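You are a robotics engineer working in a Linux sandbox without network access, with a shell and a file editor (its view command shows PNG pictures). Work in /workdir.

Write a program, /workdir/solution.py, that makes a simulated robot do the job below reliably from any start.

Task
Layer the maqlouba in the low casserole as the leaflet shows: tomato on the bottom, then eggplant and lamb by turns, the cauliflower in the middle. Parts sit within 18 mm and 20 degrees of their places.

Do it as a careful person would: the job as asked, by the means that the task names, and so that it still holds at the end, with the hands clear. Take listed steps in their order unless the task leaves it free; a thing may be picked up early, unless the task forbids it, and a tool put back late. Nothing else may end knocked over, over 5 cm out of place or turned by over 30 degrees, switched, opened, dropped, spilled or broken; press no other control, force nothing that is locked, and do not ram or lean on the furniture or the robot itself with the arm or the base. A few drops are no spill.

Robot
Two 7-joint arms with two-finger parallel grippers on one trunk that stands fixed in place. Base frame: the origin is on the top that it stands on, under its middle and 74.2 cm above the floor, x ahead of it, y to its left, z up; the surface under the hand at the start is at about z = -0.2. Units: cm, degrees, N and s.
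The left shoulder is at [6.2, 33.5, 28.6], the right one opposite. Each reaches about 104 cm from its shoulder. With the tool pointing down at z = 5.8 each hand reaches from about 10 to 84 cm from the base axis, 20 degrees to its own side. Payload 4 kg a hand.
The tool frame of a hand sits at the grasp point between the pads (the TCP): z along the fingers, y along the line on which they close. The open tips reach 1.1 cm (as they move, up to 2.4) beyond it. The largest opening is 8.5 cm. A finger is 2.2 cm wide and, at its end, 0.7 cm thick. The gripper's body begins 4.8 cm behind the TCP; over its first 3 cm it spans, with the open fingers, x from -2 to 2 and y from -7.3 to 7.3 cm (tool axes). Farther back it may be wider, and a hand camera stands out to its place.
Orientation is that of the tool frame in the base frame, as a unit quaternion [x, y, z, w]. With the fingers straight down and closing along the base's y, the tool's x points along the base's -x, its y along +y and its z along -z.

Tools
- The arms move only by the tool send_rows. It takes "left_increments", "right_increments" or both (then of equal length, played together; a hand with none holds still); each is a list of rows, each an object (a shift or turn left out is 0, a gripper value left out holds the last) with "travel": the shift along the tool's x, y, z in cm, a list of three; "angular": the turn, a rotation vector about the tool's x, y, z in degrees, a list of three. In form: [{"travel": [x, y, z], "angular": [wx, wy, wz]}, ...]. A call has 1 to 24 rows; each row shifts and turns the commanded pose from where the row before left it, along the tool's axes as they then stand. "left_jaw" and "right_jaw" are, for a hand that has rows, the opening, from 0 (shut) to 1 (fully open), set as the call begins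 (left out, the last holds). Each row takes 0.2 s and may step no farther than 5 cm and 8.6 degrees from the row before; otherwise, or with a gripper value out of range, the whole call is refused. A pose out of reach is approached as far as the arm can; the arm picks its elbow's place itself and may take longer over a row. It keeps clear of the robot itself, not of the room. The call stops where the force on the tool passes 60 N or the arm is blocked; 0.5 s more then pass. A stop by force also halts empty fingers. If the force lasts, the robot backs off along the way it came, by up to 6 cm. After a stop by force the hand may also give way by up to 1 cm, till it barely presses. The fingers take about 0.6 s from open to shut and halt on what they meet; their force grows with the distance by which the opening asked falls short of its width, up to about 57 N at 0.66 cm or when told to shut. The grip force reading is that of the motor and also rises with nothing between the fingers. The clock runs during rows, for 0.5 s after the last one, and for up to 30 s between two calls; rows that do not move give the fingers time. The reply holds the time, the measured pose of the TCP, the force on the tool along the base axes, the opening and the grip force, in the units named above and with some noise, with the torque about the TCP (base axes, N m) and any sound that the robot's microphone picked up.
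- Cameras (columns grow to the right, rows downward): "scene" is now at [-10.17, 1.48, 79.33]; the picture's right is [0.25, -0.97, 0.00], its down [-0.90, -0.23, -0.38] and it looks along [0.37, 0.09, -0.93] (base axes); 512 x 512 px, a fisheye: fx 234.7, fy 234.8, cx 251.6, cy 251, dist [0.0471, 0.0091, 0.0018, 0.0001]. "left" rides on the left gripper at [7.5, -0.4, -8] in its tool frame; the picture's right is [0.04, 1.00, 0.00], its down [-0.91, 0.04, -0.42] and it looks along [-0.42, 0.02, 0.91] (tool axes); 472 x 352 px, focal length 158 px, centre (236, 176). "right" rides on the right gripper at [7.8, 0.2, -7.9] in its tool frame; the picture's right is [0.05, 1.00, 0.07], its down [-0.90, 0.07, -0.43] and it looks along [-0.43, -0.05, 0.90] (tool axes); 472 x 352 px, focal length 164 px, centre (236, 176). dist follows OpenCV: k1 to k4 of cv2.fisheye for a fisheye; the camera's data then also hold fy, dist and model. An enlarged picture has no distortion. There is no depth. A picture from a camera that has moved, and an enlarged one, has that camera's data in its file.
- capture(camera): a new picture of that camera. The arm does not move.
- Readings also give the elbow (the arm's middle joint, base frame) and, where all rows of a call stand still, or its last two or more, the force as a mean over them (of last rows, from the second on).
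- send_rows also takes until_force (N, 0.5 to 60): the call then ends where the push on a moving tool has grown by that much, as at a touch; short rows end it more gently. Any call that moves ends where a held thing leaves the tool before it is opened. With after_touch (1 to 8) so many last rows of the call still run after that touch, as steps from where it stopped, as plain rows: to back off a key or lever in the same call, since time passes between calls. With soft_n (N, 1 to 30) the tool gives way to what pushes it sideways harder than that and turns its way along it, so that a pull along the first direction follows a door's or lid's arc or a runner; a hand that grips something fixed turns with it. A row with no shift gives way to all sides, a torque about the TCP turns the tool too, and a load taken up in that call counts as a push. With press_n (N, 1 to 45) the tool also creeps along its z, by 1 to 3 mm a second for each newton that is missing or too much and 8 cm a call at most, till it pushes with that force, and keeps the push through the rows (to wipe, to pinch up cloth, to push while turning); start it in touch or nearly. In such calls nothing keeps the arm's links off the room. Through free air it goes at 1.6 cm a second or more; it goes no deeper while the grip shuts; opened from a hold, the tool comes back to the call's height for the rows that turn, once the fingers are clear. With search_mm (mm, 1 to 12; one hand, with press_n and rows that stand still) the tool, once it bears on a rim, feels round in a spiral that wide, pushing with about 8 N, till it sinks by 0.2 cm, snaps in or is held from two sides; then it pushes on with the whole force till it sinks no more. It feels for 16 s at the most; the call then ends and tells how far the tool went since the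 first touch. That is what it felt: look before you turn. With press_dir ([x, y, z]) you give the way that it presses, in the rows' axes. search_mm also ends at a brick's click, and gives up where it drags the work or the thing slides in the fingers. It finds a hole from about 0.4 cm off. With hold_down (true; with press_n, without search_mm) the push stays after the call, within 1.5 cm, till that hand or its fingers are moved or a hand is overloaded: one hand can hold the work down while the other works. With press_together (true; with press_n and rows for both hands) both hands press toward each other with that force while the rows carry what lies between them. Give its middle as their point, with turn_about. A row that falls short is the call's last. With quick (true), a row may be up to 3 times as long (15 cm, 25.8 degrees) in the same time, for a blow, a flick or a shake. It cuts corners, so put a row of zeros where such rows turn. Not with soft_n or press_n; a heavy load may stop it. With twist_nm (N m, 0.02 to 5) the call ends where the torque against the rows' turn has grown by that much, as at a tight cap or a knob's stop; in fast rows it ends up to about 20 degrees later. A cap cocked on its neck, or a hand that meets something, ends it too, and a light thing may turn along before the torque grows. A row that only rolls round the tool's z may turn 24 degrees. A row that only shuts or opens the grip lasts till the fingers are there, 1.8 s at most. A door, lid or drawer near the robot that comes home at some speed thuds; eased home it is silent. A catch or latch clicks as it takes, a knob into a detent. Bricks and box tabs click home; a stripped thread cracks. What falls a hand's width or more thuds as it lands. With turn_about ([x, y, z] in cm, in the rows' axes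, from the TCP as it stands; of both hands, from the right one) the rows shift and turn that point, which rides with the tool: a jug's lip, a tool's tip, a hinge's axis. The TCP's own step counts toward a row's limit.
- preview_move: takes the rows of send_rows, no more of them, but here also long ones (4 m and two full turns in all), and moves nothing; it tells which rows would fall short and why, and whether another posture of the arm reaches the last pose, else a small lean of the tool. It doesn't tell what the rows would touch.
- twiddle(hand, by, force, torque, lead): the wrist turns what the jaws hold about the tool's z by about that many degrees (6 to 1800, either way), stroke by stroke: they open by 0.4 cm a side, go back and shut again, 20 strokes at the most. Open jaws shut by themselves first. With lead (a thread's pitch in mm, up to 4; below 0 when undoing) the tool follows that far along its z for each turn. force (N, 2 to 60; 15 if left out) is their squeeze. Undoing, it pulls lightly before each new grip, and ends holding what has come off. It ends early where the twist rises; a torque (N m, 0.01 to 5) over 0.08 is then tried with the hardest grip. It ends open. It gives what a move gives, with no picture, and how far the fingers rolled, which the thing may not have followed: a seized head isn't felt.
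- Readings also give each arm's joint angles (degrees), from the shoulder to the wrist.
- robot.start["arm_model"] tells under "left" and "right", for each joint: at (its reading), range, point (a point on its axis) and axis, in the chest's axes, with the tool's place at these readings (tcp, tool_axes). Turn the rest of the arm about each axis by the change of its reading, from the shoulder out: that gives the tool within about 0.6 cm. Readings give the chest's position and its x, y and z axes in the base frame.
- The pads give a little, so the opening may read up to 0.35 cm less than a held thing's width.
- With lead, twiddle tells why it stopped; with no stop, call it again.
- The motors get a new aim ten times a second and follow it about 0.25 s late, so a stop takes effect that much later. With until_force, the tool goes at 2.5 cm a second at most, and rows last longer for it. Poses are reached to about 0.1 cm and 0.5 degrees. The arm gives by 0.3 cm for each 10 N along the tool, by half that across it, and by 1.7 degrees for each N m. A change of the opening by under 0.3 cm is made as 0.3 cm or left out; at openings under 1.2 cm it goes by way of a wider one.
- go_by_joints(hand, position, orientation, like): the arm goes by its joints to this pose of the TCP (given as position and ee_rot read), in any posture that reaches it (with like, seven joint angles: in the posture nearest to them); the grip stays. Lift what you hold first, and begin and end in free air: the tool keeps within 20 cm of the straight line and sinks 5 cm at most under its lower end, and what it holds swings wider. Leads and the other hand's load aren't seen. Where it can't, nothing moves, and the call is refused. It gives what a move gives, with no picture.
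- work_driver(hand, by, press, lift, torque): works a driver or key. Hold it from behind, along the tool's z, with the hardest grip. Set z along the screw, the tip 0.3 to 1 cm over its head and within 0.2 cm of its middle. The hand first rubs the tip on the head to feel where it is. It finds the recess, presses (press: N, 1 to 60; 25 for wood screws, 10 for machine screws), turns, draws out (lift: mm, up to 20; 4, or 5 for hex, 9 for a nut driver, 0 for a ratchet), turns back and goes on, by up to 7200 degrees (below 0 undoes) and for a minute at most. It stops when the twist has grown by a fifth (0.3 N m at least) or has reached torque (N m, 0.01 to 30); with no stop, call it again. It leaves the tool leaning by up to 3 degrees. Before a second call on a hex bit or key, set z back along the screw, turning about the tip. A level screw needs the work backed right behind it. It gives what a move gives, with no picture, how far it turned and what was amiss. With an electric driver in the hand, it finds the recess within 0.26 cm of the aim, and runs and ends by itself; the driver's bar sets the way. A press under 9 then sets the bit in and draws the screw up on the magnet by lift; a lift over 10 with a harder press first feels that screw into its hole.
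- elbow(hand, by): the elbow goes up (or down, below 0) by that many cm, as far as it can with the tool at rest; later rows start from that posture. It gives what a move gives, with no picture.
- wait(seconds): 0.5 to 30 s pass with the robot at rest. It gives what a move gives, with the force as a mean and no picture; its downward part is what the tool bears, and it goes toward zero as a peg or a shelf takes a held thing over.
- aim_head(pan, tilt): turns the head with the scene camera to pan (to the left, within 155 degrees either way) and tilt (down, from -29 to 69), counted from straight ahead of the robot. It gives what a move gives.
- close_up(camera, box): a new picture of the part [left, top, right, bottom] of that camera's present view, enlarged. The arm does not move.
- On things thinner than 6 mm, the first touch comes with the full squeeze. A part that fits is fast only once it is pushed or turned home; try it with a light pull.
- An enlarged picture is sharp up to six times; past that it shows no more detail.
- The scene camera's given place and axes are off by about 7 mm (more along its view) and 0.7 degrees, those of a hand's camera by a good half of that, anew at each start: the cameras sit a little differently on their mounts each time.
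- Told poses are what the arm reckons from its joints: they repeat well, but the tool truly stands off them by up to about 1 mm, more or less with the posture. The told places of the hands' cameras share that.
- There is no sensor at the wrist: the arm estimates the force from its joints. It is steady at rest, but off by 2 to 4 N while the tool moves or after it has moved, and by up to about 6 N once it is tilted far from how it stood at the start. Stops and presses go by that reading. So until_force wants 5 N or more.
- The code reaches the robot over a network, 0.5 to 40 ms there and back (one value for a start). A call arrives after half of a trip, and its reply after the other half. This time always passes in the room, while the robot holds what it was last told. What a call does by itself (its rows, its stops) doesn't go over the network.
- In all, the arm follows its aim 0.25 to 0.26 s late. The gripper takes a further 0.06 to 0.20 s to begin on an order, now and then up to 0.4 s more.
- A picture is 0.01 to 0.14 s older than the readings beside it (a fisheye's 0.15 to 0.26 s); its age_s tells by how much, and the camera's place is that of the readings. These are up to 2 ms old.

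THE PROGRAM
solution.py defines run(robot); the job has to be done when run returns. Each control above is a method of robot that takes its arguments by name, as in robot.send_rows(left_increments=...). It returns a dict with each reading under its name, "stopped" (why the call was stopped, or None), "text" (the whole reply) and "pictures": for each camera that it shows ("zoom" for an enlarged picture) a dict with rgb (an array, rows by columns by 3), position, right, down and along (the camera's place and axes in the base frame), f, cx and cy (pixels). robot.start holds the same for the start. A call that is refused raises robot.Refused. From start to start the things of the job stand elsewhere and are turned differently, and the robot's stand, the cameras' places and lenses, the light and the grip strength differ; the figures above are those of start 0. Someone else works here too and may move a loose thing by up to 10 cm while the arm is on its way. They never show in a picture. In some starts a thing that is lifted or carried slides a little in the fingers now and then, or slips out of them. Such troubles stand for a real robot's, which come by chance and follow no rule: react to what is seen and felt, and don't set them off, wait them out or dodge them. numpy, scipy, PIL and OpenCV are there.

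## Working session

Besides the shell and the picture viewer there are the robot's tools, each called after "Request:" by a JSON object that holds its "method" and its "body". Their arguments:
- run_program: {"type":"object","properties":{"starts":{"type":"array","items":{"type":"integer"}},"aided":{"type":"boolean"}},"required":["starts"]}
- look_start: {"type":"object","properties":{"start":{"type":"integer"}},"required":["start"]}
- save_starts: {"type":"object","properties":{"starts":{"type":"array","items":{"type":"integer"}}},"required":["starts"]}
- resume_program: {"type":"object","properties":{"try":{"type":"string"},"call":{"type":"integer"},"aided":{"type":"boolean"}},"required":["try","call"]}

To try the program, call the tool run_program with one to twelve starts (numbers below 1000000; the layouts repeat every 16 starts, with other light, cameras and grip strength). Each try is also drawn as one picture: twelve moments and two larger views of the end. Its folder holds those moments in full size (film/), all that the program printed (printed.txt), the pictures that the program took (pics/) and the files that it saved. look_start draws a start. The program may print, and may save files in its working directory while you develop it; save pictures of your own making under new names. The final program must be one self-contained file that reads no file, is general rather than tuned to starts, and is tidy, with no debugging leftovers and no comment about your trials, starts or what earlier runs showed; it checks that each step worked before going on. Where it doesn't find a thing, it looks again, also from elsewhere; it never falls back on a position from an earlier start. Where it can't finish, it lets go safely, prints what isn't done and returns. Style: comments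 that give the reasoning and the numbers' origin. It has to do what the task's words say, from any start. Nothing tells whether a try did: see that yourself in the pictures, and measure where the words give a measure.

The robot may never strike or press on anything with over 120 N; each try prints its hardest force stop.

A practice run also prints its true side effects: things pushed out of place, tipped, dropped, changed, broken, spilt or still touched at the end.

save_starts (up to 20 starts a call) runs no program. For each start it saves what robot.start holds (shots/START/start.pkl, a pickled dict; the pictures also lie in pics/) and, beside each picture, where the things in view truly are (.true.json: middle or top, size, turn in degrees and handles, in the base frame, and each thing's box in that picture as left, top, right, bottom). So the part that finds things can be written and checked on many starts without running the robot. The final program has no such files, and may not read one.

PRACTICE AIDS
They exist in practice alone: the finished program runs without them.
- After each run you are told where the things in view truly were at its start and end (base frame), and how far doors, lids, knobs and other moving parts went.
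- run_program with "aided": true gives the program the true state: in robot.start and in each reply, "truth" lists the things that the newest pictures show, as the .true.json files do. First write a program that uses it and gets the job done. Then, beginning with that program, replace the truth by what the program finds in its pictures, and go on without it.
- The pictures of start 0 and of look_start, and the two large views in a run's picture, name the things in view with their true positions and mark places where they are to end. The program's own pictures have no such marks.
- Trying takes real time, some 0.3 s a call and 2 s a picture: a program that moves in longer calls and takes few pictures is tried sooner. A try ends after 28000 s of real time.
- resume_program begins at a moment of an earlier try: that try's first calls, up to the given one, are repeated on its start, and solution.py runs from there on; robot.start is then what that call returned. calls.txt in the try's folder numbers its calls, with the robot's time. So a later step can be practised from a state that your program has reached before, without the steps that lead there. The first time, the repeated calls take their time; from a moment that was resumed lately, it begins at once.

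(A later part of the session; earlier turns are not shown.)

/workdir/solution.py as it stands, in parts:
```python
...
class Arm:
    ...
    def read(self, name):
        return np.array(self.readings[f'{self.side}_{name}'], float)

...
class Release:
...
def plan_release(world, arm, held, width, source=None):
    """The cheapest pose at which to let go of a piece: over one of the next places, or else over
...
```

```bash
cd /workdir && cat src/e_pieces.py
```

```text
# The tones of each kind, as a mean and a spread over many lights and cameras. Glare turns a
# tomato pink, so it has a second entry.
LOOKS = {'tomato': (((4.55, 0.85, 0.30), (0.28, 0.16, 0.38)),
                    ((5.15, 0.35, -0.12), (0.22, 0.10, 0.10))),
         'eggplant': (((4.75, 0.18, 0.58), (0.22, 0.10, 0.14)),),
         'lamb': (((4.50, 0.24, 0.12), (0.24, 0.11, 0.10)),),
         'cauliflower': (((5.20, -0.02, 0.09), (0.20, 0.08, 0.09)),)}
UNLIKE = 4.5        # a tone this many spreads from a kind's mean isn't of that kind
SURE_SPOT = 0.31    # food is 0.33 to 0.75 enclosed by edges; board corners reach 0.28
SAME_FACE = 0.55    # two views of a face agree by 0.6 to 0.98, unrelated patches by up to 0.45
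# The least support for a fitted outline: some 60 % of what each kind usually has.
FITS = {'tomato': 0.42, 'eggplant': 0.42, 'lamb': 0.30, 'cauliflower': 0.27}


def unlikeness(kind, tone):
    return min(norm((tone - mean) / spread) for mean, spread in LOOKS[kind])


def tone_at(point, views):
    """The tone round a point, from the view that glare has bleached least."""
    patch = circle(point, np.linspace(0.5, 1.7, 5))
    found = [np.median(tones(view.sample(view.rgb, patch)), axis=(0, 1)) for view in views]
    return max(found, key=lambda tone: tone[1] + tone[2])


def spot(view, centre, span, scale):
    """Pieces, with rough places, that seem to lie on the level of `centre` within `span` of it.

    The picture is redrawn as seen from above. A piece is what has an edge on every side, 1.8 to
    3.4 cm from its middle; the square root makes a missing side count heavily.
    """
    cell = 0.15
    x, y = np.meshgrid(around(span, cell / 2), around(span, cell / 2))
    points = centre + np.stack([x, y, 0 * x], axis=-1)
    rgb, points = cv2.pyrDown(view.sample(view.rgb, points)), points[::2, ::2]
    edges = edge_field(rgb, 1.0) * view.shows(points)
    sides = []
    for dx, dy, _ in heading(np.arange(0.0, 360, 15)):
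        facing = 2 * (edges * complex(dx, -dy) ** 2).real - np.abs(edges)
        facing = cv2.GaussianBlur(np.maximum(facing, 0), (0, 0), 0.8)
        out = [np.roll(facing, (-round(cells * dy), -round(cells * dx)), (0, 1))
               for cells in np.arange(1.8, 3.4, cell) / cell]
        sides.append([np.max(out[first:first + 5], axis=0) for first in (0, 2, 4, 6)])
    enclosed = np.max(np.mean(np.sqrt(np.array(sides) + 0.01), axis=0) ** 2, axis=0)
    enclosed = cv2.GaussianBlur(enclosed, (0, 0), 1.0)
    peaks = (enclosed == ndimage.maximum_filter(enclosed, int(5 / cell))) & (enclosed > 0.2)
    pieces = []
    for point, score in zip(points[peaks], enclosed[peaks]):
        tone = tone_at(point, [view])
        kind = min(LOOKS, key=lambda each: unlikeness(each, tone))
        # A very clear outline counts even where glare has taken its colour.
        if view.shows(circle(point, 2.5)).all() and (unlikeness(kind, tone) < UNLIKE
                                                     or score > 0.45):
            pieces.append(Piece(kind, scale, point, score=float(score), tone=tone))
    return pieces


def distinct(pieces):
    """Of pieces that would overlap, the best seen one."""
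    kept = []
    for piece in sorted(pieces, key=lambda each: (not each.measured, -each.score)):
        if all(level_distance(piece.centre, other.centre) > 3.2 for other in kept):
            kept.append(piece)
    return kept


@lru_cache
def surface(kind):
    """Points whose hull is a piece at scale 1."""
    if kind in SLICE_PROFILES:
        return np.vstack([circle(height * UP, radius, 48)
                          for height, radius in SLICE_PROFILES[kind]]) * SIZES[kind]
    step = 30 if kind == 'lamb' else 10
    direction, rise = grid(np.arange(0.0, 360, step), np.radians(np.arange(-75, 90, step)))
    ball = heading(direction) * np.cos(rise)[:, None] + UP * np.sin(rise)[:, None]
    if kind == 'lamb':
        return np.vstack([centre + LAMB_BALL_RADIUS * ball for centre in LAMB_BALLS])
    # The floret is a slightly squat ball, cut flat below.
    return np.maximum(ball * [0.48, 0.48, 0.56] - 0.06 * UP, -0.5) * SIZES[kind]


def outlines(piece, view):
    """The lines, from a piece's middle, along which it shows edges: its silhouette and a slice's
    nearer rim."""
    points = piece.scale * surface(piece.kind) @ piece.axes.T
    pixels = view.project(piece.centre + points).astype(np.float32)
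    hull = cv2.convexHull(pixels, returnPoints=False).ravel()
    hull = np.append(hull, hull[0])
    along = np.cumsum([0, *norm(np.diff(pixels[hull], axis=0))])
    lines = [np.column_stack([np.interp(np.linspace(0, along[-1], 37), along, column)
                              for column in points[hull].T])]
    if piece.kind in SLICE_PROFILES:
        height, radius = SLICE_PROFILES[piece.kind][-1]
        side = np.sign(piece.axes[:, 2] @ (view.position - piece.centre))
        lines.append(circle(side * height * UP, radius) * piece.size @ piece.axes.T)
    return np.array(lines)


class Gauge:
    """Measures pieces near a point by fitting their outlines to one or more close views."""

    def __init__(self, views, point):
        self.views = views
        self.blurred = [Edges(view, point, 0.15) for view in views]
        self.sharp = [Edges(view, point, 0.05) for view in views]

    @staticmethod
    def support(piece, all_edges, shifts):
        centres = (piece.centre + shifts)[..., None, None, :]
        return np.mean([edges.support(centres + outlines(piece, edges.view)).mean(axis=-1)
                        for edges in all_edges], axis=0)

    def slide(self, piece, spans):
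        """The piece at the best of some places within `spans` along the three axes."""
        shifts = np.column_stack(grid(*map(around, spans, (0.3, 0.3, 0.6))))
        support = self.support(piece, self.blurred, shifts)
        return replace(piece, centre=piece.centre + shifts[np.argmax(support)], score=support.max())

    def refine(self, piece, shift_doubt=(2, 2, 2), turn_doubt=(15, 15, 15)):
        """Pull a piece's outlines onto the nearest edges. The doubts say how readily it shifts
        along and turns about each axis. The floret is too lumpy for sharp edges, and too round
        to show a turn."""
        lumpy = piece.kind == 'cauliflower'
        all_edges = self.blurred if lumpy else self.sharp
        doubt = np.array([*shift_doubt, *((0.1, 0.1, 0.1) if lumpy else turn_doubt)])
        moved = np.zeros(6)

        def misfit(change):
            axes = turn(change[3:])
            parts = [(moved + change) / doubt]
            for edges, line, found, normals, strength in marks:
                pixels = edges.project(piece.centre + change[:3] + line @ axes.T)[0]
                gaps = dot(pixels - found, normals) / edges.pixels_per_cm
                parts.append(softened(2 * gaps / reach) * strength)
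            return np.concatenate(parts)

        for reach in (0.5, 0.35, 0.25, 0.15):
            marks = [(edges, line, *edges.snap(piece.centre + line, reach))
                     for edges in all_edges for line in outlines(piece, edges.view)]
            step = least_squares(misfit, np.zeros(6), x_scale=doubt, max_nfev=4).x
            moved += step
            piece = replace(piece, centre=piece.centre + step[:3], axes=turn(step[3:]) @ piece.axes)
        return replace(piece, score=self.support(piece, all_edges, 0.0), measured=True,
                       tone=tone_at(piece.centre, self.views))

    def face(self, piece):
        """A slice at the height and tilt at which two views show the same pattern on its face,
        with their agreement as its score. This gives the tilt to a degree, which the outline
        doesn't, since a slice's dark side merges with its shadow."""
        cell, margin = 0.04, 26     # the middle 3.1 cm of one view may lie 1 cm off in the other
        x, y = np.meshgrid(around(2.6, cell), around(2.6, cell))
        square = np.stack([x, y, 0 * x], axis=-1)

        def match(pair, top, axes):
            first, second = (view.sample(pattern, top + square @ axes.T) for view, pattern in pair)
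            _, agreement, _, where = cv2.minMaxLoc(cv2.matchTemplate(
                second, first[margin:-margin, margin:-margin], cv2.TM_CCORR_NORMED))
            seen = top, top + axes[:, :2] @ (np.array(where) - margin) * cell
            cameras = np.array([view.position for view, _ in pair])
            return agreement, crossing(cameras, seen - cameras), axes

        found = []
        for pair in combinations([(edges.view, fine_pattern(edges)) for edges in self.sharp], 2):
            top, axes = piece.centre + piece.size[2] / 2 * UP, np.eye(3)
            for span, step in ((30, 10), (8, 4), (2, 1)):
                agreement, top, axes = max((match(pair, top, turn([*tilt, 0]) @ axes)
                                            for tilt in product(around(span, step), repeat=2)),
                                           key=lambda result: result[0])
            found.append(replace(piece, centre=top - piece.size[2] / 2 * axes[:, 2], axes=axes,
                                 score=agreement))
        return max(found, key=lambda each: each.score)

    def fit(self, guess):
        """The best pose near a guess."""
        def roughly(axes):
            return self.slide(replace(guess, axes=axes), (1.2, 1.2, 1.8))

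        if guess.kind == 'cauliflower':
            return self.refine(roughly(np.eye(3)))
        if guess.kind in SLICE_PROFILES:
            flat = roughly(np.eye(3))
            faced = self.face(flat)
            if faced.score > SAME_FACE:
                return self.refine(faced, (2, 2, 0.01), (0.1, 0.1, 0.1))
            return self.refine(flat, turn_doubt=(0.1, 0.1, 0.1))
        # A chunk may lie on any face, or lean. These rarer ways have to be better by a margin,
        # since they would otherwise win by chance.
        fits = []
        for tip in LAMB_RESTS:
            margin = 0.05 * any(tip)
            starts = map(roughly, turn_about(UP, np.arange(0.0, 360, 20)) @ turn(tip))
            for start in sorted(starts, key=lambda piece: -piece.score)[:3]:
                resting = self.refine(start, turn_doubt=(0.3, 0.3, 15))
                leaning = self.refine(resting)
                # Nothing here is thin enough to lean it by under 9 degrees.
                fits += [(resting, margin)] + [(leaning, margin + 0.04)] * int(leaning.tilt > 9)
        return max(fits, key=lambda fit: fit[0].score - fit[1])[0]

    def identify(self, guess):
        """The piece that lies near a guess, or None. Its tone proposes, its outline decides."""
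        tone = tone_at(guess.centre, self.views)
        for kind in sorted(LOOKS, key=lambda each: unlikeness(each, tone)):
            if unlikeness(kind, tone) < UNLIKE + 1:
                piece = self.fit(replace(guess, kind=kind))
                if convincing(piece):
                    return piece
        return None

    def ledge(self, piece, height):
        """The way from a piece to a straight edge beside it at the given height, or None."""
        direction, distance = grid(np.arange(0.0, 360, 4), np.arange(1.0, 5.6, 0.15))
        ways = distance[:, None] * heading(direction)
        lines = ((at_height(piece.centre, height) + ways)[:, None]
                 + around(5, 0.5)[:, None] * heading(direction + 90)[:, None])
        support = np.mean([edges.support(lines) for edges in self.blurred], axis=0)
        return ways[np.argmax(support)] if support.max() > 0.35 else None


def convincing(piece):
    return piece.score > FITS[piece.kind] and unlikeness(piece.kind, piece.tone) < UNLIKE


def find_in_hand(view, held, squash):
    """The pose of a held piece in one view, all in the tool frame. It can only have slid along the
    pads, and is taken to have done so only if that fits clearly better."""
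    # The grip narrows the piece to the share `squash` and makes it bulge; the view is stretched
    # to undo that.
    stretch = squash ** np.array([-0.4, 1, -0.4])
    gauge = Gauge([replace(view, position=held.centre + (view.position - held.centre) / stretch,
                           axes=stretch[:, None] * view.axes)], held.centre)
    stayed, slid = (gauge.refine(start, (1, 0.1, 0.15), (0.3, 3, 0.3))
                    for start in (held, gauge.slide(held, (1.5, 0, 0.6))))
    return slid if slid.score > stayed.score + 0.08 else stayed


def recognise(expected, views, pot):
    """Find the pieces that should be in the casserole; return those found and those missing."""
    middle = pot.floor + 2 * UP
    gauge = Gauge(views, middle)
    found, lost, missing = [], [], []
    for piece in expected:
        covered = any(other.measured and lies_on(other, piece) for other in expected)
        seen = gauge.refine(piece, (1, 1, 0.02), (0.1, 0.1, 5)) if piece.measured else piece
        if piece.measured and seen.score > (0.5 if covered else 0.8) * FITS[piece.kind]:
            found.append(seen)
        else:
            lost.append(piece)
    spots = []
    for piece in sorted(lost, key=lambda each: each.measured):
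        def fits(starts):
            return [fit for fit in (gauge.fit(replace(piece, centre=start)) for start in starts)
                    if convincing(fit) and fit.centre[2] - fit.size[2] / 2 > pot.floor[2] - 0.6
                    and all(norm(fit.centre - other.centre) > 1.0 for other in found)]

        good = fits([piece.centre])
        if not good:
            spots = spots or [each for view in views for each in spot(view, middle, 12, 1.0)]
            good = fits([each.centre for each in distinct(spots)
                         if unlikeness(piece.kind, each.tone) < UNLIKE])
        if good:
            found.append(max(good, key=lambda fit: fit.score))
        elif piece.measured and any(lies_on(other, piece) for other in found):
            found.append(piece)
        else:
            missing.append(piece)
    return found, missing
```

```bash
cd /workdir && cat src/f_plan.py; cat dev/x_drop.py; cat dev/trace.py
```

```text
# --------------------------------------------------------------------------------------------
# Planning: what is to be moved next, how to grip it and how to lay it down
# --------------------------------------------------------------------------------------------
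# How far under a piece's width the jaws are told to close. Each such step adds some 4 N, so the
# grip stays under the 7 N at which soft food keeps a dent. Lumpy pieces may need several steps.
SQUEEZE = {'tomato': 0.55, 'eggplant': 0.33, 'lamb': 0.2, 'cauliflower': 0.2}
LIFT = 4.0          # the first way off its seat goes along a piece's own axis
DETOUR = 5.0        # the cost of putting a piece down outside to grip it anew


@dataclass
class Grasp:
    cost: float
    position: np.ndarray
    axes: np.ndarray
    upward: np.ndarray      # the normal of the face that the piece lies on
    width: float
    opening: float
    held: Piece             # the piece in the tool frame


@dataclass
class Release:
    cost: float
    position: np.ndarray
    axes: np.ndarray


def in_place(piece, place):
    """The task allows 1.8 cm and 20 degrees; the rest of that is left for errors of measurement.
    Slices are alike on both faces, and only the lamb has a length."""
    turned = np.abs(wrap(angle_between(piece.axes.T, place.axes.T), 180))
    return (piece.kind == place.kind and not piece.fallen
            and norm(piece.centre - place.centre) < 1.3 and turned[2] < 15
            and (piece.kind != 'lamb' or max(turned[0], piece.tilt) < 15))


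def lies_on(upper, lower):
    return (upper.centre[2] > lower.centre[2] + 0.4
            and level_distance(upper.centre, lower.centre) < (upper.size[1] + lower.size[1]) / 2)


def open_places(world):
    return [(step, place) for step, place in world.pot.places()
            if not any(in_place(piece, place) for piece in world.inside)]


def next_places(world):
    """The open places of the leaflet's first unfinished step."""
    places = open_places(world)
    return [place for step, place in places if step == places[0][0]]


def in_the_way(world):
    """The topmost piece in the casserole that is out of place or lies on one that is, or None."""
    strays = [piece for piece in world.inside
              if not any(in_place(piece, place) for _, place in world.pot.places())]
    return max((piece for piece in world.inside
                if any(piece is stray or lies_on(piece, stray) for stray in strays)),
               key=lambda piece: piece.centre[2], default=None)


def plan_release(world, arm, held, width, source=None):
    """The cheapest pose at which to let go of a piece: over one of the next places, or else over
    a clearing. `source` is where the piece lies now, if it hasn't been taken yet."""
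    targets = [(0.0, place, (0, 180) if held.kind == 'lamb' else np.arange(0, 360, 15))
               for place in next_places(world) if place.kind == held.kind]
    # One regrip turns a chunk by at most a quarter, so it may have to rest on a side first.
    for tip in LAMB_RESTS[:3 if held.kind == 'lamb' else 1]:
        lying = replace(held, axes=turn(tip))
        for clearing in sorted(world.clearings, key=lambda point: effort(arm, point))[:3]:
            targets.append((DETOUR * (1 + 2 * any(tip)) + 3 * effort(arm, clearing),
                            replace(lying, centre=clearing + lying.extent(UP) * UP),
                            np.arange(0, 360, 30)))
    best = Release(BLOCKED, None, None)
    for detour, target, spins in targets:
        if detour >= best.cost:
            continue
        # A piece may be let go a little tilted or off its place if that gives the hand room.
        spin, slack, offset = grid(spins, around(20, 10.0), around(0.6, 0.3))
        axes = (turn_about(UP, spin) @ target.axes @ held.axes.T
                @ turn_about(np.array([0, 1, 0]), slack))
        position = (target.centre + offset[:, None] * unit(at_height(target.axes[:, 1], 0))
                    - axes @ held.centre)
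        # The piece ends on the surface, unless the pads would touch that first.
        down = -axes[:, 2]
        pads = tip_reach(width) * down[:, 2] + np.abs(down[:, :2]) @ [PAD_HALF_WIDTH, width / 2]
        position[:, 2] = (target.centre[2] - target.extent(UP)
                          + np.maximum(down @ held.centre + held.extent(down), pads + 0.1))
        cost = (detour + (slack / 12) ** 2 + (offset / 0.6) ** 2 + (1 - down[:, 2])
                + world.cost(arm, position, axes, width + 0.6, held, source)
                + world.strain(arm, at_height(position, world.travel_height(arm)), axes) / 2
                + world.distrust(arm, position, axes))
        if source is None:      # of nearly equal poses, the nearest
            cost += (level_distance(position, arm.position) / 60
                     + norm(turn_vector(arm.axes.T @ axes)) / 300)
        i = np.argmin(cost)
        if cost[i] < best.cost:
            best = Release(cost[i], position[i], axes[i])
    return best


def grasps(world, arm, piece):
    """For each way of holding a piece, the grasp with most room."""
    standing = np.argmax(np.abs(piece.axes[2])) if piece.kind == 'lamb' else 2
    upward = piece.axes[:, standing] * np.sign(piece.axes[2, standing])
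    height = piece.size[standing]
    if piece.kind == 'lamb':
        ways = [(sign * piece.axes[None, :, i], piece.size[i])
                for i in range(3) if i != standing for sign in (1, -1)]
        upward = UP if standing != 2 and angle_between(upward, UP) < 14 else upward
    else:
        ways = [(heading(np.arange(0.0, 360, 10)) @ piece.axes.T, piece.size[0])]
    # How high over the piece's underside the pads end, and the cost of that choice.
    gaps = {'lamb': ((0.7, 0), (1.6, 0.7)), 'cauliflower': ((0.45, 0),)}.get(piece.kind,
                                                                            ((0.2, 0),))
    for (closing, width), (gap, shallow), tilt in product(ways, gaps, around(45, 7.5)):
        across = unit(np.cross(upward, closing))
        closing = np.cross(across, upward)
        axes = (np.stack([across, closing, np.cross(across, closing)], axis=-1)
                @ turn([0, tilt, 0]))
        # A tilted pad stands on a corner. Its cross-section at the height of the grip is centred
        # on the piece.
        rise, slope = max(height / 2 - gap, 0.6), np.radians(abs(tilt) + 1e-6)
        middle = min(rise / np.tan(2 * slope),
                     PAD_HALF_WIDTH / np.cos(slope) - rise * np.tan(slope))
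        side = 1 if tilt >= 0 else -1
        position = (piece.centre + (gap - height / 2) * upward
                    + side * (PAD_HALF_WIDTH * axes[..., 0] - middle * across)
                    - tip_reach(width - 0.5) * axes[..., 2])
        above = at_height(position + LIFT * upward, world.travel_height(arm))
        common = (shallow + (tilt / 30) ** 2 + world.distrust(arm, position, axes)
                  + world.cost(arm, above, axes, width + 1.8, target=piece) / 2
                  + 6 * closing[:, 2] ** 2)
        options = []
        for opening, narrow in ((width + 1.8, 0), (width + 0.9, 0.6)):
            cost = common + narrow + world.cost(arm, position, axes, opening, target=piece)
            if piece.ledge is not None and gap < BOARD_THICKNESS:
                finger = np.abs(unit(piece.ledge) @ axes)[:, :2] @ [1.5, opening / 2 + 1.3]
                cost += np.clip(finger + 0.3 - norm(piece.ledge), 0, 1) * 3
            i = np.argmin(cost)
            options.append(Grasp(cost[i], position[i], axes[i], upward, width, opening,
                                 piece.moved(-position[i] @ axes[i], axes[i].T)))
        yield min(options, key=lambda grasp: grasp.cost)


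def plan_grasp(world, arm, piece):
    """The grasp for which taking the piece and laying it down cost least together, or None."""
    best, least = None, BLOCKED
    for grasp in sorted(grasps(world, arm, piece), key=lambda each: each.cost):
        if grasp.cost >= least:
            break
        total = grasp.cost + plan_release(world, arm, grasp.held, grasp.width, piece).cost
        if total < least:
            best, least = grasp, total
    return best


def effort(arm, point):
    """Roughly how awkward a point is for an arm; it works best some 45 cm from its foot."""
    return ((level_distance(point, arm.shoulder) - 45) / 25) ** 2




import pickle, sys
def run(robot):
    def plain(o):
        if isinstance(o, (View, Piece, Pot, Leaflet)): return dict({k: plain(v) for k, v in o.__dict__.items()}, cls=type(o).__name__)
        if isinstance(o, (list, tuple)): return [plain(v) for v in o]
        return o
    sys.stdout = open('log.txt', 'w', buffering=1); np.set_printoptions(suppress=True, precision=2)
    job = Job(robot); job.prepare(); w = job.world; REC = []; rng = np.random.default_rng(int(w.pot.rim[0] * 100))
    for kind, n in (('cauliflower', 7), ('lamb', 5)):
        g = job.likeliest(kind); home = g.centre.copy()
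        for i in range(n):
            try:
                arm = job.arm_for(g.centre); pt = at_height(g.centre, w.pot.table + 2)
                vs = [job.look(arm, pt)]; vs.append(job.look(arm, pt, vs)); vs.append(job.look(arm, pt, vs))
                ts = [t for t in robot.capture(camera=arm.side)['truth'] if t['name'].startswith(kind)]
                t = min(ts, key=lambda t: norm(pt - t['centre']))
                p = Gauge(vs[:2], pt).fit(Piece(kind, w.pot.scale, at_height(np.array(t['centre']), pt[2])))
                print(kind, t['centre'], t['size'], 'T', t['tilt'], t['yaw'], '| e', p.centre - t['centre'], f't{p.tilt:.0f} s{p.score:.2f}')
                REC.append((kind, plain(vs), t, plain(w.pot)))
                if i == n - 1: break
                w.outside = [q for q in w.outside if level_distance(q.centre, p.centre) > 3.2] + [p]
                job.pick(arm, p)
                h = w.travel_height(arm); d = heading(rng.uniform(0, 360))
                arm.go(arm.line(at_height(arm.position, h))); arm.go(arm.line(at_height(home - 6 * d, h)))
                arm.follow(arm.line(at_height(home + 3 * d, h), step=3), 7.5); arm.held = None
                robot.wait(seconds=1); arm.go(arm.line(at_height(home, 24)))
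                ts = [t for t in robot.capture(camera=arm.side)['truth'] if t['name'].startswith(kind)]
                g = Piece(kind, 1, np.array(min(ts, key=lambda t: norm(home - t['centre']))['centre']))
            except (Setback, ValueError) as e:
                print('setback', e)
                if arm.held is not None: arm.set_jaws(7.5); arm.held = None
    pickle.dump(REC, open('drop.pkl', 'wb'))


# ---- development tracing (not part of the final program) ----
import sys, time, pickle, traceback
_run = run
def run(robot):
    real = sys.stdout
    sys.stdout = open('log.txt', 'w', buffering=1); np.set_printoptions(suppress=True, linewidth=220, precision=2)
    T = {}; REC = []; G = globals()
    def plain(o):
        if isinstance(o, (View, Piece, Pot, Leaflet)): return dict({k: plain(v) for k, v in o.__dict__.items()}, cls=type(o).__name__)
        if isinstance(o, (list, tuple)): return [plain(v) for v in o]
        if isinstance(o, Arm): return o.side
        return o
    truth = []; now = [0]
    for n in ('capture', 'close_up', 'send_rows', 'elbow', 'wait'):
        def mk(f, n=n):
            def g(**k):
                r = f(**k); now[0] = r.get('time', now[0])
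                if n in ('capture', 'close_up') and r.get('truth'): truth[:] = r['truth']
                if r.get('stopped') and 'as much as was asked' not in r['stopped']: print('   STOP', r['stopped'][:150])
                if 'sound' in r['text'].lower(): print('   SOUND', [l for l in r['text'].split('\n') if 'sound' in l.lower()])
                return r
            return g
        setattr(robot, n, mk(getattr(robot, n)))
    def err(p):
        if p is None: return 'None'
        s = f'{p.kind[:4]} {p.centre} t{p.tilt:.0f} s{p.score:.2f}' + (' ledge' if p.ledge is not None else '')
        c = [t for t in truth if t['name'].startswith(p.kind)]
        if c:
            t = min(c, key=lambda t: norm(p.centre - t['centre'])); s += f" err {p.centre - t['centre']} T{t['tilt']}"
        return s
    def hook(owner, name, after):
        f = owner[name] if isinstance(owner, dict) else getattr(owner, name)
        def g(*a, **k):
            t = time.process_time(); r = f(*a, **k); T[name] = T.get(name, 0) + time.process_time() - t; after(r, *a, **k); return r
        if isinstance(owner, dict): owner[name] = g
        else: setattr(owner, name, g)
    J = []
    hook(Job, '__init__', lambda r, j, *a: J.append(j))
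    hook(Job, 'calibrate', lambda r, j, a: print('calibrate', a.side, j.world.pot, a.camera_error))
    hook(Job, 'take_stock', lambda r, j, *a: (REC.append(('stock', plain(a), plain(j.world.pot))), print('stock', j.world.leaflet, np.array(j.world.free), ' '.join(f'{p.kind[0]}({p.centre[0]:.0f},{p.centre[1]:.0f}){p.score*100:.0f}' for p in j.world.outside))))
    last = []
    hook(Gauge, '__init__', lambda r, g, v, p: last.__setitem__(slice(None), list(v)))
    hook(Job, 'inspect', lambda r, j, a, g: (REC.append(('inspect', plain([last, g, r, j.world.pot]), list(truth))), print(f'{now[0]:.0f}s inspect', a.side, g.kind[:4], g.centre, len(last), '->', err(r))))
    def pg(r, w, a, p):
        print('  grasp', r and f'c{r.cost:.2f} w{r.width:.1f} o{r.opening:.1f} lean{angle_between(r.axes[:, 2], -UP):.0f} dir{bearing(r.axes[:, 1]):.0f} held{r.held.centre} j{np.round(a.posture(r.position, r.axes)[2:])}')
    hook(G, 'plan_grasp', pg)
    hook(G, 'plan_release', lambda r, w, a, h, wd, src=None: src is None and print('  release', f'c{r.cost:.2f}', r.position, r.axes is not None and f'lean{angle_between(r.axes[:, 2], -UP):.0f} j{np.round(a.posture(r.position, r.axes)[2:])}'))
    def ih(r, v, h, sq):
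        a = [a for a in J[0].arms if a.held is not None][0]
        REC.append(('hand', plain([[v], h, r, a.position, a.axes, sq]), list(truth)))
        print('  hand', r and f'd{r.centre - h.centre} r{turn_vector(r.axes @ h.axes.T).round()}', err(r and r.moved(a.position, a.axes)), f"w{a.opening - a.held_width:.2f} F{float(a.read('finger_force')):.1f}")
    hook(G, 'find_in_hand', ih)
    hook(Gauge, 'refine', lambda r, g, p, *a, **k: a and a[0] == (1, 1, 0.01) and (REC.append(('near', plain([g.views, p, r]), list(truth))), print('  near', r.centre - p.centre, f's{r.score:.2f}')))
    hook(Arm, 'feel_way_to', lambda r, a, p: r and print('  touched, left', round(r, 2), a.read('wrist_force')))
    hook(Arm, 'squeeze', lambda r, a, o: print(f"  jaws {o:.2f} -> {a.opening:.2f} F{float(a.read('finger_force')):.1f}", a.read('wrist_force')))
    hook(G, 'stands_still', lambda r, v, p: (REC.append(('still', plain([v, p, r]))), r or print('  POT?')))
    hook(Job, 'locate_pot', lambda r, j, a: print('  locate_pot', r, j.world.pot))
    def rc(r, e, v, m):
        REC.append(('review', plain([e, v, m, r, J[0].world.pot]), list(truth)))
        pl = [p for _, p in J[0].world.pot.places()]
        print('  review', len(v), ' '.join(f"{p.kind[0]}{min(norm(p.centre - q.centre) for q in pl if q.kind == p.kind):.1f}/{p.score*100:.0f}" + ('' if any(in_place(p, q) for q in pl) else '!') for p in r[0]), 'MISSING ' * len(r[1]), '|', err(r[0][-1]) if r[0] else '')
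    hook(G, 'recognise', rc)
    t0 = time.time()
    try:
        _run(robot)
    except Exception:
        traceback.print_exc(file=sys.stdout); real.write(traceback.format_exc()[-900:])
    print('cpu', {k: round(v) for k, v in T.items() if v > 1}, round(time.process_time()), 'real', round(time.time() - t0))
    pickle.dump(REC, open('rec.pkl', 'wb'))
    sys.stdout = real
```

```bash
cd /workdir && cat src/g_job.py
```

```text
# --------------------------------------------------------------------------------------------
# The job
# --------------------------------------------------------------------------------------------
class Job:
    def __init__(self, robot):
        self.robot = robot
        self.arms = [Arm(robot, side) for side in ('left', 'right')]
        self.world = None
        self.busy = None        # the arm that worked last
        self.empty = []         # points at which a close look found nothing
        self.prepared = False
        self.searches = 0
        self.setbacks = 0       # since a piece last came to its place

    # ---- moving --------------------------------------------------------------------------

    def travel(self, arm, position, axes):
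        """Go to a pose over the things on the table; empty fingers open on the way."""
        clear = self.world.travel_height(arm)
        if arm.position[2] < clear - 1.5:
            arm.go(arm.line(at_height(arm.position, clear)))
        try:
            arm.go(self.world.route(arm, position, axes),
                   FULL_OPENING if arm.held is None else None)
        except Setback:
            self.world.failed.append((arm, position, axes))
            raise
        finally:
            arm.raise_elbow()

    def rest(self, arm, point):
        """Take an arm out of the way of work at a point and at the casserole."""
        position, axes = self.world.resting_pose(arm, point)
        if norm(position - arm.position) > 1:
            self.travel(arm, position, axes)

    def use(self, arm, point):
        self.rest(self.world.other(arm), point)
        self.busy = arm
        return arm

    def bother(self, arm, point):
        """The effort of bringing something from a point, more for each failure there."""
        failures = sum(each is arm and level_distance(position, point) < 8
                       for each, position, _ in self.world.failed)
        return effort(arm, point) + effort(arm, self.world.pot.rim) / 2 + 0.6 * failures

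    def arm_for(self, point):
        return self.use(min(self.arms, key=lambda arm: self.bother(arm, point)
                            - 0.3 * (arm is self.busy)), point)

    def fold(self, arm):
        """Draw a hand in and up, where it hides little and looks down on the arm's own foot. It
        comes straight in before it swings, since a wall may be near."""
        distance, direction = arm.polar()[:2]
        arm.go(arm.curve([arm.polar(), [min(distance, 36), direction, 33, 0, 0, 0]]))
        arm.raise_elbow()
        arm.go(arm.curve([arm.polar(), [18, direction, 47, 0, 0, 0], [18, 0, 47, 0, 0, 0]]))

    # ---- looking -------------------------------------------------------------------------

    def overlook(self):
        """Fold the arms; return the casserole and the leaflet as the head sees them, and enlarged
        views of the table with their middles."""
        for arm in self.arms:
            self.fold(arm)
        for pan, tilt in ((-10, 60), (25, 50), (-45, 50)):
            self.robot.aim_head(pan=pan, tilt=tilt)
            scene = View.of(self.robot.capture(camera='scene')['pictures']['scene'])
            # The search covers what both arms reach, on the top that the robot stands on.
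            pot, seen = find_rim(scene, Pot(np.array([40, 0, POT_DEPTH]), 0.97, 0), 40, 0.12)
            leaflet, read = find_leaflet(scene, pot)
            if min(seen, read) > 0.35:
                break
        else:
            raise Setback("the casserole and the leaflet aren't seen")
        tiles = []
        for back, left in product((-19, 17), (-40, 0, 40)):
            middle = at_height(pot.rim, 0) + turn_about(UP, leaflet.backward) @ [back, left, 0]
            reply = self.robot.close_up(camera='scene', box=scene.box_round(circle(middle, 25)))
            tiles.append((View.of(reply['pictures']['zoom']), middle))
        # The hands see what the mast and the arms' columns hide from the head.
        hidden = [(arm, np.array([13, np.sign(arm.shoulder[1]) * out, 0]))
                  for arm in self.arms for out in (12, 52)]
        return pot, leaflet, tiles, [(arm.view(circle(at, 22)), at) for arm, at in hidden]

    def take_stock(self, seen_pot, leaflet, head_tiles, hand_tiles):
        """Find the food in the views from `overlook`."""
        world = self.world
        # The head camera's error shows at the casserole, unless that has been moved since.
        error = world.pot.rim - seen_pot.rim
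        error *= norm(error) < 4
        world.leaflet = replace(leaflet, foot=leaflet.foot + error)
        world.outside, self.empty = [], []
        for view, middle in head_tiles:
            self.note_spots(replace(view, position=view.position + error), middle, 25)
        for view, middle in hand_tiles:
            self.note_spots(view, middle, 22)

    def note_spots(self, view, middle, span):
        """Add what a view shows outside the casserole to the known pieces."""
        world = self.world
        spots = [piece for piece in
                 spot(view, at_height(middle, world.pot.table + 2), span, world.pot.scale)
                 if world.sight_clearance(piece.centre, view.position) > -1.5
                 and world.pot.distance(piece.centre) > 0
                 and world.leaflet.distance(piece.centre) > 0
                 and world.leaflet.local(piece.centre)[0] < LEAFLET_DEPTH
                 and all(level_distance(piece.centre, point) > 2 for point in self.empty)]
        for piece in spots:
            if piece.score > SURE_SPOT:
                world.note_free(piece.centre)
        world.outside = distinct(world.outside + spots)
        world.clearings = [point for point in world.clearings if all(
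            level_distance(piece.centre, point) > 6 for piece in spots if piece.score > SURE_SPOT)]
        return spots

    def look(self, arm, point, earlier=(), height=19.0):
        """A view down on a point from another side than the earlier ones."""
        for pose in self.world.viewpoints(arm, point, height, [view.position for view in earlier]):
            try:
                self.travel(arm, *pose)
            except NoPath:
                continue
            return arm.view(circle(point, 0.55 * height))
        self.world.failed.append((arm, point, np.zeros((3, 3))))
        raise Setback("the hand can't look at a place")

    def inspect(self, arm, guess):
        """Measure a piece outside the casserole and its neighbours. If it isn't there, look over
        the surroundings for it and return None."""
        world = self.world
        point = at_height(guess.centre, world.pot.table + 2)
        views = [self.look(arm, point)]
        for _ in range(2):
            views.append(self.look(arm, point, views))
            world.outside = [piece for piece in world.outside
                             if level_distance(piece.centre, point) > 3.2]
            spots = [piece for view in views for piece in self.note_spots(view, point, 11)]
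            gauge = Gauge(views, point)
            found = []
            for piece in distinct(spots):
                same = [each.centre for each in spots if norm(each.centre - piece.centre) < 3.2]
                if len(same) > 1:
                    found.append(gauge.identify(replace(piece, centre=np.mean(same, axis=0))))
            found = distinct(filter(None, found))
            world.outside = found + [
                old for old in world.outside
                if all(level_distance(old.centre, new.centre) > 3.2 for new in found)]
            for piece in found:
                if level_distance(piece.centre, point) < 3.2:
                    piece.ledge = gauge.ledge(piece, world.pot.table + BOARD_THICKNESS)
                    return piece
            if guess.score < SURE_SPOT:
                break
        world.outside = [piece for piece in world.outside
                         if level_distance(piece.centre, point) > 3.2]
        self.empty.append(point)
        if guess.score > SURE_SPOT:
            self.note_spots(self.look(arm, point, height=34), point, 20)
        return None

    def review(self, arm):
        """Measure all that should be in the casserole."""
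        world = self.world
        middle = world.pot.floor + 2 * UP
        views = [self.look(arm, middle, height=22)]
        for _ in range(2):
            views.append(self.look(arm, middle, views, height=22))
            found, missing = recognise(world.inside, views, world.pot)
            places = [place for _, place in world.pot.places()]
            if not missing and all(any(in_place(piece, place) for place in places)
                                   for piece in found):
                break
            if len(views) == 2 and self.locate_pot(arm):
                return
        world.inside = found
        if missing:
            self.note_spots(self.look(arm, middle, height=40), middle, 25)

    def locate_pot(self, arm):
        """Measure the casserole anew; return whether it has moved. What is in it went along."""
        world, old = self.world, self.world.pot
        self.travel(arm, *world.over_pot(arm, 0, (0, 0, 26)))
        new, _ = fit_rim([arm.view()], old, height_doubt=0.001, camera_doubt=0.001)
        if norm(new.rim - old.rim) < 0.3 and abs(new.far_handle - old.far_handle) < 2.5:
            return False
        world.pot = replace(new, scale=old.scale)
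        axes = turn_about(UP, new.far_handle - old.far_handle)
        world.inside = [replace(piece.moved(new.rim - axes @ old.rim, axes), measured=False)
                        for piece in world.inside]
        return True

    def calibrate(self, arm):
        """Find the error of a hand camera's mounting, and with it the casserole. Views with the
        hand turned, shifted and lowered give all but the height; a touch of the floor adds that."""
        world = self.world
        views = []
        for roll, rim in ((0, (0, 0, 28)), (-90, (3, 0, 19)), (0, (3, 12, 19)), (90, (3, 0, 19)),
                          (0, (3, -12, 19)), (0, (5, 0, 14))):
            with suppress(NoPath):
                self.travel(arm, *world.over_pot(arm, roll, rim))
                views.append(arm.told_view(circle(world.pot.rim, 17)))
        if len(views) < 3:
            raise Setback("the hand can't look at the casserole from enough sides")
        world.pot, _ = fit_rim(views, world.pot, height_doubt=1.0, camera_doubt=0.4)
        floor, axes = world.pot.floor, arm.axes
        self.travel(arm, at_height(floor, world.travel_height(arm) + 1), axes)
        arm.go(arm.line(floor + (tip_reach(2.0) + 1.8) * UP), opening=2.0)
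        if not arm.feel_way_to(arm.position - 3.5 * UP):
            raise Setback("the casserole's floor isn't felt")
        position, axes = arm.measured_pose()
        felt = position[2] - np.abs(axes[2]) @ [PAD_HALF_WIDTH, 0, tip_reach(arm.opening)]
        world.pot, arm.camera_error = fit_rim(
            views, replace(world.pot, rim=world.pot.rim + (felt - floor[2]) * UP),
            height_doubt=0.02, camera_doubt=0.4)

    def search(self):
        """Look for missing food: by turns from the head, and with the hands all over the table."""
        world = self.world
        self.searches += 1
        if self.searches % 2:
            for arm in self.arms:
                self.rest(arm, world.pot.rim)
            self.take_stock(*self.overlook())
            return
        for left, back in product((-42, -14, 14, 42), (-25, -5, 15)):
            point = world.pot.floor + turn_about(UP, world.leaflet.backward) @ [back, left, 0]
            if world.frame_distance(point) > 3:
                with suppress(Setback):
                    self.note_spots(self.look(self.arm_for(point), point, height=34), point, 20)

    # ---- handling ------------------------------------------------------------------------

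    def pick(self, arm, piece):
        world = self.world
        grasp = plan_grasp(world, arm, piece)
        if grasp is None:
            world.failed.append((arm, piece.centre, np.zeros((3, 3))))
            raise Setback(f'no grasp of the {piece.kind} has room')
        near = grasp.position + LIFT * grasp.upward
        self.travel(arm, at_height(near, max(near[2], world.travel_height(arm))), grasp.axes)
        try:
            arm.go(arm.line(near), grasp.opening)
            gauge = Gauge([arm.view(circle(piece.centre, 6))], piece.centre)
            seen = gauge.refine(piece, (1, 1, 0.01), (0.1, 0.1, 0.1))
            if norm(seen.centre - piece.centre) > 0.5 or seen.score < 0.6 * FITS[piece.kind]:
                raise Setback(f"the {piece.kind} isn't where it was")
            if arm.feel_way_to(grasp.position) > 0.3:
                raise Setback(f'a finger met something beside the {piece.kind}')
        except Setback:
            world.failed.append((arm, grasp.position, grasp.axes))
            piece.measured = False
            arm.follow(arm.line(near))
            raise
        lumpy = piece.kind not in SLICE_PROFILES
        arm.grip(grasp.width, SQUEEZE[piece.kind], 5 if lumpy else 1)
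        arm.held = replace(grasp.held, fallen=False)
        arm.held_width = arm.opening + 0.15 if lumpy else grasp.width
        if piece in world.inside:
            world.inside.remove(piece)
        else:
            world.outside.remove(piece)
            if piece.ledge is None and angle_between(grasp.upward, UP) < 5:
                world.clearings.append(piece.centre - piece.extent(UP) * UP)
        arm.go(arm.line(near, step=1.0))

    def check_grip(self, arm):
        """See how the piece sits in the fingers, which it may have slid in or slipped out of."""
        world, held = self.world, arm.held
        where = held.moved(arm.position, arm.axes)
        view = arm.view(circle(where.centre, 4.5))
        view = replace(view, position=(view.position - arm.position) @ arm.axes,
                       axes=arm.axes.T @ view.axes)
        seen = find_in_hand(view, held, arm.opening / arm.held_width)
        # The pads' edges alone give an outline some support, and a tomato may press very lightly.
        if arm.grip_force > IDLE_FORCE or (convincing(seen) and seen.score > 0.45):
            arm.held = seen if convincing(seen) else held
            return
        arm.held = None
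        arm.set_jaws(FULL_OPENING if arm.position[2] > world.pot.rim[2] else arm.held_width + 0.6)
        fallen = replace(where, centre=at_height(where.centre, world.pot.table + 2),
                         axes=np.eye(3), measured=False, score=1.0, fallen=True)
        (world.inside if world.pot.holds(fallen.centre) else world.outside).append(fallen)
        raise Setback(f"the {held.kind} isn't in the fingers")

    def lay_down(self, arm):
        world = self.world
        height = world.travel_height(arm)
        if arm.position[2] < height - 1.5:
            arm.go(arm.line(at_height(arm.position, height)))
        for _ in range(4):
            self.check_grip(arm)
            release = plan_release(world, arm, arm.held, arm.held_width)
            if release.position is None:
                raise Setback(f'there is no room to lay the {arm.held.kind} down')
            above = at_height(release.position, height)
            if norm(above - arm.position) > 2 or norm(turn_vector(arm.axes.T @ release.axes)) > 20:
                self.travel(arm, above, release.axes)
            elif (not world.pot.holds(above) or stands_still(arm.view(), world.pot)
                  or not self.locate_pot(arm)):
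                break
        else:
            raise Setback(f'the {arm.held.kind} or the casserole keeps moving')
        arm.go(arm.line(above, release.axes))
        arm.go(arm.line(release.position + 3 * UP))
        if arm.feel_way_to(release.position) > 0.7:
            world.failed.append((arm, release.position, release.axes))
            raise Setback(f'the {arm.held.kind} met something on its way down')
        laid = replace(arm.held.moved(arm.position, arm.axes), measured=False, score=1.0)
        arm.set_jaws(arm.held_width + 0.6)
        arm.held = None
        (world.inside if world.pot.holds(laid.centre) else world.outside).append(laid)
        arm.go(arm.line(above, step=1.5))

    # ---- the order of things -------------------------------------------------------------

    def prepare(self):
        pot, leaflet, *tiles = self.overlook()
        self.world = World(self.arms, replace(pot, far_handle=leaflet.backward), leaflet)
        self.take_stock(pot, leaflet, *tiles)       # roughly, to learn where the table is free
        for arm in self.arms:
            self.calibrate(self.use(arm, pot.rim))
        self.take_stock(pot, leaflet, *tiles)
        self.prepared = True

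    def likeliest(self, kind):
        """The piece outside that is surest to be of a kind and easiest to bring, or None."""
        def rank(piece):
            doubt = 0 if piece.kind == kind else 2 + min(unlikeness(kind, piece.tone), 9) / 3
            return (doubt + 4 * (not piece.measured and piece.score < SURE_SPOT) - piece.score
                    + min(self.bother(arm, piece.centre) for arm in self.arms))

        def possible(piece):
            if piece.kind == kind or piece.measured:
                return piece.kind == kind
            # Glare makes slices look pale, like the floret.
            return piece.kind == 'cauliflower' or unlikeness(piece.kind, piece.tone) > 2

        return min((piece for piece in self.world.outside
                    if possible(piece) and self.world.depth_in_free(piece.centre) > -10),
                   key=rank, default=None)

    def step(self):
        """Do the next thing; return whether the job is done."""
        world = self.world
        holding = [arm for arm in self.arms if arm.held is not None]
        if not self.prepared:
            self.prepare()
        elif holding:
            self.lay_down(holding[0])
        elif not all(piece.measured for piece in world.inside):
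            self.review(self.use(self.busy, world.pot.rim) if self.setbacks < 2
                        else self.arm_for(world.pot.rim))
        elif stray := in_the_way(world):
            self.pick(self.arm_for(stray.centre), stray)
        elif places := next_places(world):
            guess = self.likeliest(places[0].kind)
            if guess is None:
                self.search()
                raise Setback(f'no more {places[0].kind} was in sight')
            arm = self.arm_for(guess.centre)
            piece = self.inspect(arm, guess)
            if piece is not None and piece.kind == places[0].kind:
                self.pick(arm, piece)
        else:
            return True
        return False

    def work(self):
        """Step on until the job is done or many steps have brought it no further."""
        fewest, idle = np.inf, 0
        while idle < 40 and self.setbacks < 14:
            try:
                if self.step():
                    return
            except Setback as setback:
                print(f'Trying again: {setback}.')
                self.setbacks += 1
            idle += 1
            if self.prepared and len(open_places(self.world)) < fewest:
                fewest, idle, self.setbacks = len(open_places(self.world)), 0, 0

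    def wind_up(self):
        """Put down what is still held, take the hands away and tell what isn't done."""
        if self.world is None:
            print('Not done: nothing has been laid.')
            return
        for arm in self.arms:
            with suppress(Setback, self.robot.Refused):
                if arm.held is not None:
                    arm.feel_way_to(at_height(arm.position, self.world.pot.table))
                    arm.set_jaws(arm.held_width + 0.6)
                    arm.held = None
                self.rest(arm, self.world.pot.rim)
        for step, place in open_places(self.world):
            print(f'Not done: step {step + 2} of the leaflet lacks a piece of {place.kind}.')


def run(robot):
    job = Job(robot)
    try:
        job.work()
    except robot.Refused as refusal:
        print(f'Stopping: {refusal}')
    job.wind_up()
```

```bash
cd /workdir && python - <<'E'
s=open('dev/x_drop.py').read()
s=s.replace("import pickle, sys\n","import pickle, sys\ndef plan_release(*a): return Release(0, None, None)\n")
open('dev/x_drop.py','w').write(s)
E
cat src/[a-g]_*.py dev/x_drop.py > solution.py; cat dev/ed.py dev/load.py dev/sum.py
```

```text
def sub(f,a,b):
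    f='/workdir/'+f if '/' in f else __import__('glob').glob(f'/workdir/src/{f}_*.py')[0]
    s=open(f).read(); assert s.count(a)==1,(f,s.count(a),a); open(f,'w').write(s.replace(a,b))
def between(f,a,b,new):
    f='/workdir/'+f if '/' in f else __import__('glob').glob(f'/workdir/src/{f}_*.py')[0]
    s=open(f).read(); assert s.count(a)==1,(f,s.count(a),a); i=s.index(a); j=s.index(b,i) if b else len(s); open(f,'w').write(s[:i]+new+s[j:])
import pickle,sys,os,numpy as np
np.set_printoptions(suppress=True,linewidth=200,precision=2)
G={'__name__':'sol'}
import types
sol=types.ModuleType('sol'); sys.modules['sol']=sol
src=''.join(open('/workdir/src/'+f).read() for f in sorted(os.listdir('/workdir/src')) if f.endswith('.py'))
open('/tmp/sol_all.py','w').write(src)
exec(compile(src,'/tmp/sol_all.py','exec'),sol.__dict__)
globals().update({k:v for k,v in sol.__dict__.items() if not k.startswith('__')})
sys.path.insert(0,'/workdir')
from montage import montage
def unplain(o):
    if isinstance(o,dict) and o.get('isview'): return View(**{k:v for k,v in o.items() if k!='isview'})
    if isinstance(o,dict) and o.get('cls'):
        c=globals()[o['cls']]; return c(**{k:unplain(v) for k,v in o.items() if k in c.__dataclass_fields__})
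    if isinstance(o,tuple): return tuple(unplain(v) for v in o)
    if isinstance(o,dict): return {k:unplain(v) for k,v in o.items()}
    if isinstance(o,list): return [unplain(v) for v in o]
    return o
def load(f): return unplain(pickle.load(open(f,'rb')))
def show(ims,cols,name,scale=1.0):
    out=[]
    for i in ims:
        i=np.asarray(i)
        if i.dtype!=np.uint8: i=np.clip(i,0,255).astype(np.uint8)
        if i.ndim==2: i=np.dstack([i]*3)
        out.append(np.ascontiguousarray(i[...,::-1]))
    montage(out,cols,f'/workdir/v/{name}.png',scale)
import glob
def surveys():
    return [(f.split('/')[-2].split('start')[1],load(f)) for f in sorted(glob.glob('/workdir/runs/*/survey.pkl')) if '010_' not in f]

def overlay(view,pieces,colours=((0,255,0),(0,128,255),(255,0,255)),size=None):
    im=np.ascontiguousarray(view.rgb.copy())
    for p,c in zip(pieces,list(colours)+[colours[-1]]*30):
        if p is None: continue
        for l in outlines(p,view):
            for q in view.project(p.centre+l): cv2.circle(im,(int(q[0]*8),int(q[1]*8)),12,c,-1,cv2.LINE_AA,3)
    if size:
        k=size/max(im.shape[:2]); im=cv2.resize(im,None,fx=k,fy=k,interpolation=cv2.INTER_AREA)
    return im
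def rec(n): return load(glob.glob(f'/workdir/runs/{n:03d}_*/rec.pkl')[0])
import sys,glob,re,numpy as np
def vec(s): return np.array([float(x) for x in s.split()])
for d in sorted(glob.glob(f'/workdir/runs/{int(sys.argv[1]):03d}_start'+(sys.argv[2] if len(sys.argv)>2 else '*'))):
    L=open(d+'/log.txt').read().split('\n'); print('==',d.split('/')[-1]); t=''; out=[]; last=''; ez=[]
    for l in L:
        l=l.replace(' ledge',''); m=re.search(r'err \[(.*?)\] T(\d+)',l); bad=False
        if m:
            e=vec(m[1]); bad=np.linalg.norm(e)>.5 or abs(int(re.findall(r' t(\d+) s',l)[-1])-int(m[2]))>9
        if 'inspect' in l:
            t=l.split()[0]
            if m: ez.append(e[2])
            if bad or 'None' in l: out.append(l)
        elif l.startswith('  review'):
            last=l
            if '!' in l or 'MISS' in l or bad: out.append(t+' review '+l.split()[1]+' '+' '.join(w for w in l.split() if '!' in w or 'MISS' in w)+(l.split('|')[1] if bad else ''))
        elif l.startswith('  hand'):
            if bad or np.linalg.norm(vec(re.search(r'd\[(.*?)\]',l)[1]))>.6 or float(l.split('F')[-1])<.8: out.append(t+l)
        elif l.startswith('  jaws'):
            if not .8<float(re.search(r'F([\d.]+)',l)[1])<8: out.append(t+l)
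        elif l.startswith(('  grasp','  release')):
            if 'None' in l or float(re.search(r' c([\d.]+)',l)[1])>3.5: out.append(t+l)
        elif l.startswith(('  near','stock','calibrate','  locate_pot False')) or (l.startswith('  touched') and not t) or 'STOP' in l and 'held thing' in l: pass
        elif l.startswith('  touched') and float(l.split()[2])<.3: pass
        elif l.startswith('cpu'): out.append(l[l.index('}')+1:])
        elif l: out.append(t+' '+l.replace('Trying again: ','~').replace('; the commanded pose is now the measured one',''))
    for l in out[:int(sys.argv[3]) if len(sys.argv)>3 else 22]: print(re.sub(r' +',' ',l)[:170])
    print(len(out),'lines; ez',np.round([min(ez),max(ez)],2) if ez else '',last.split('|')[0])
```

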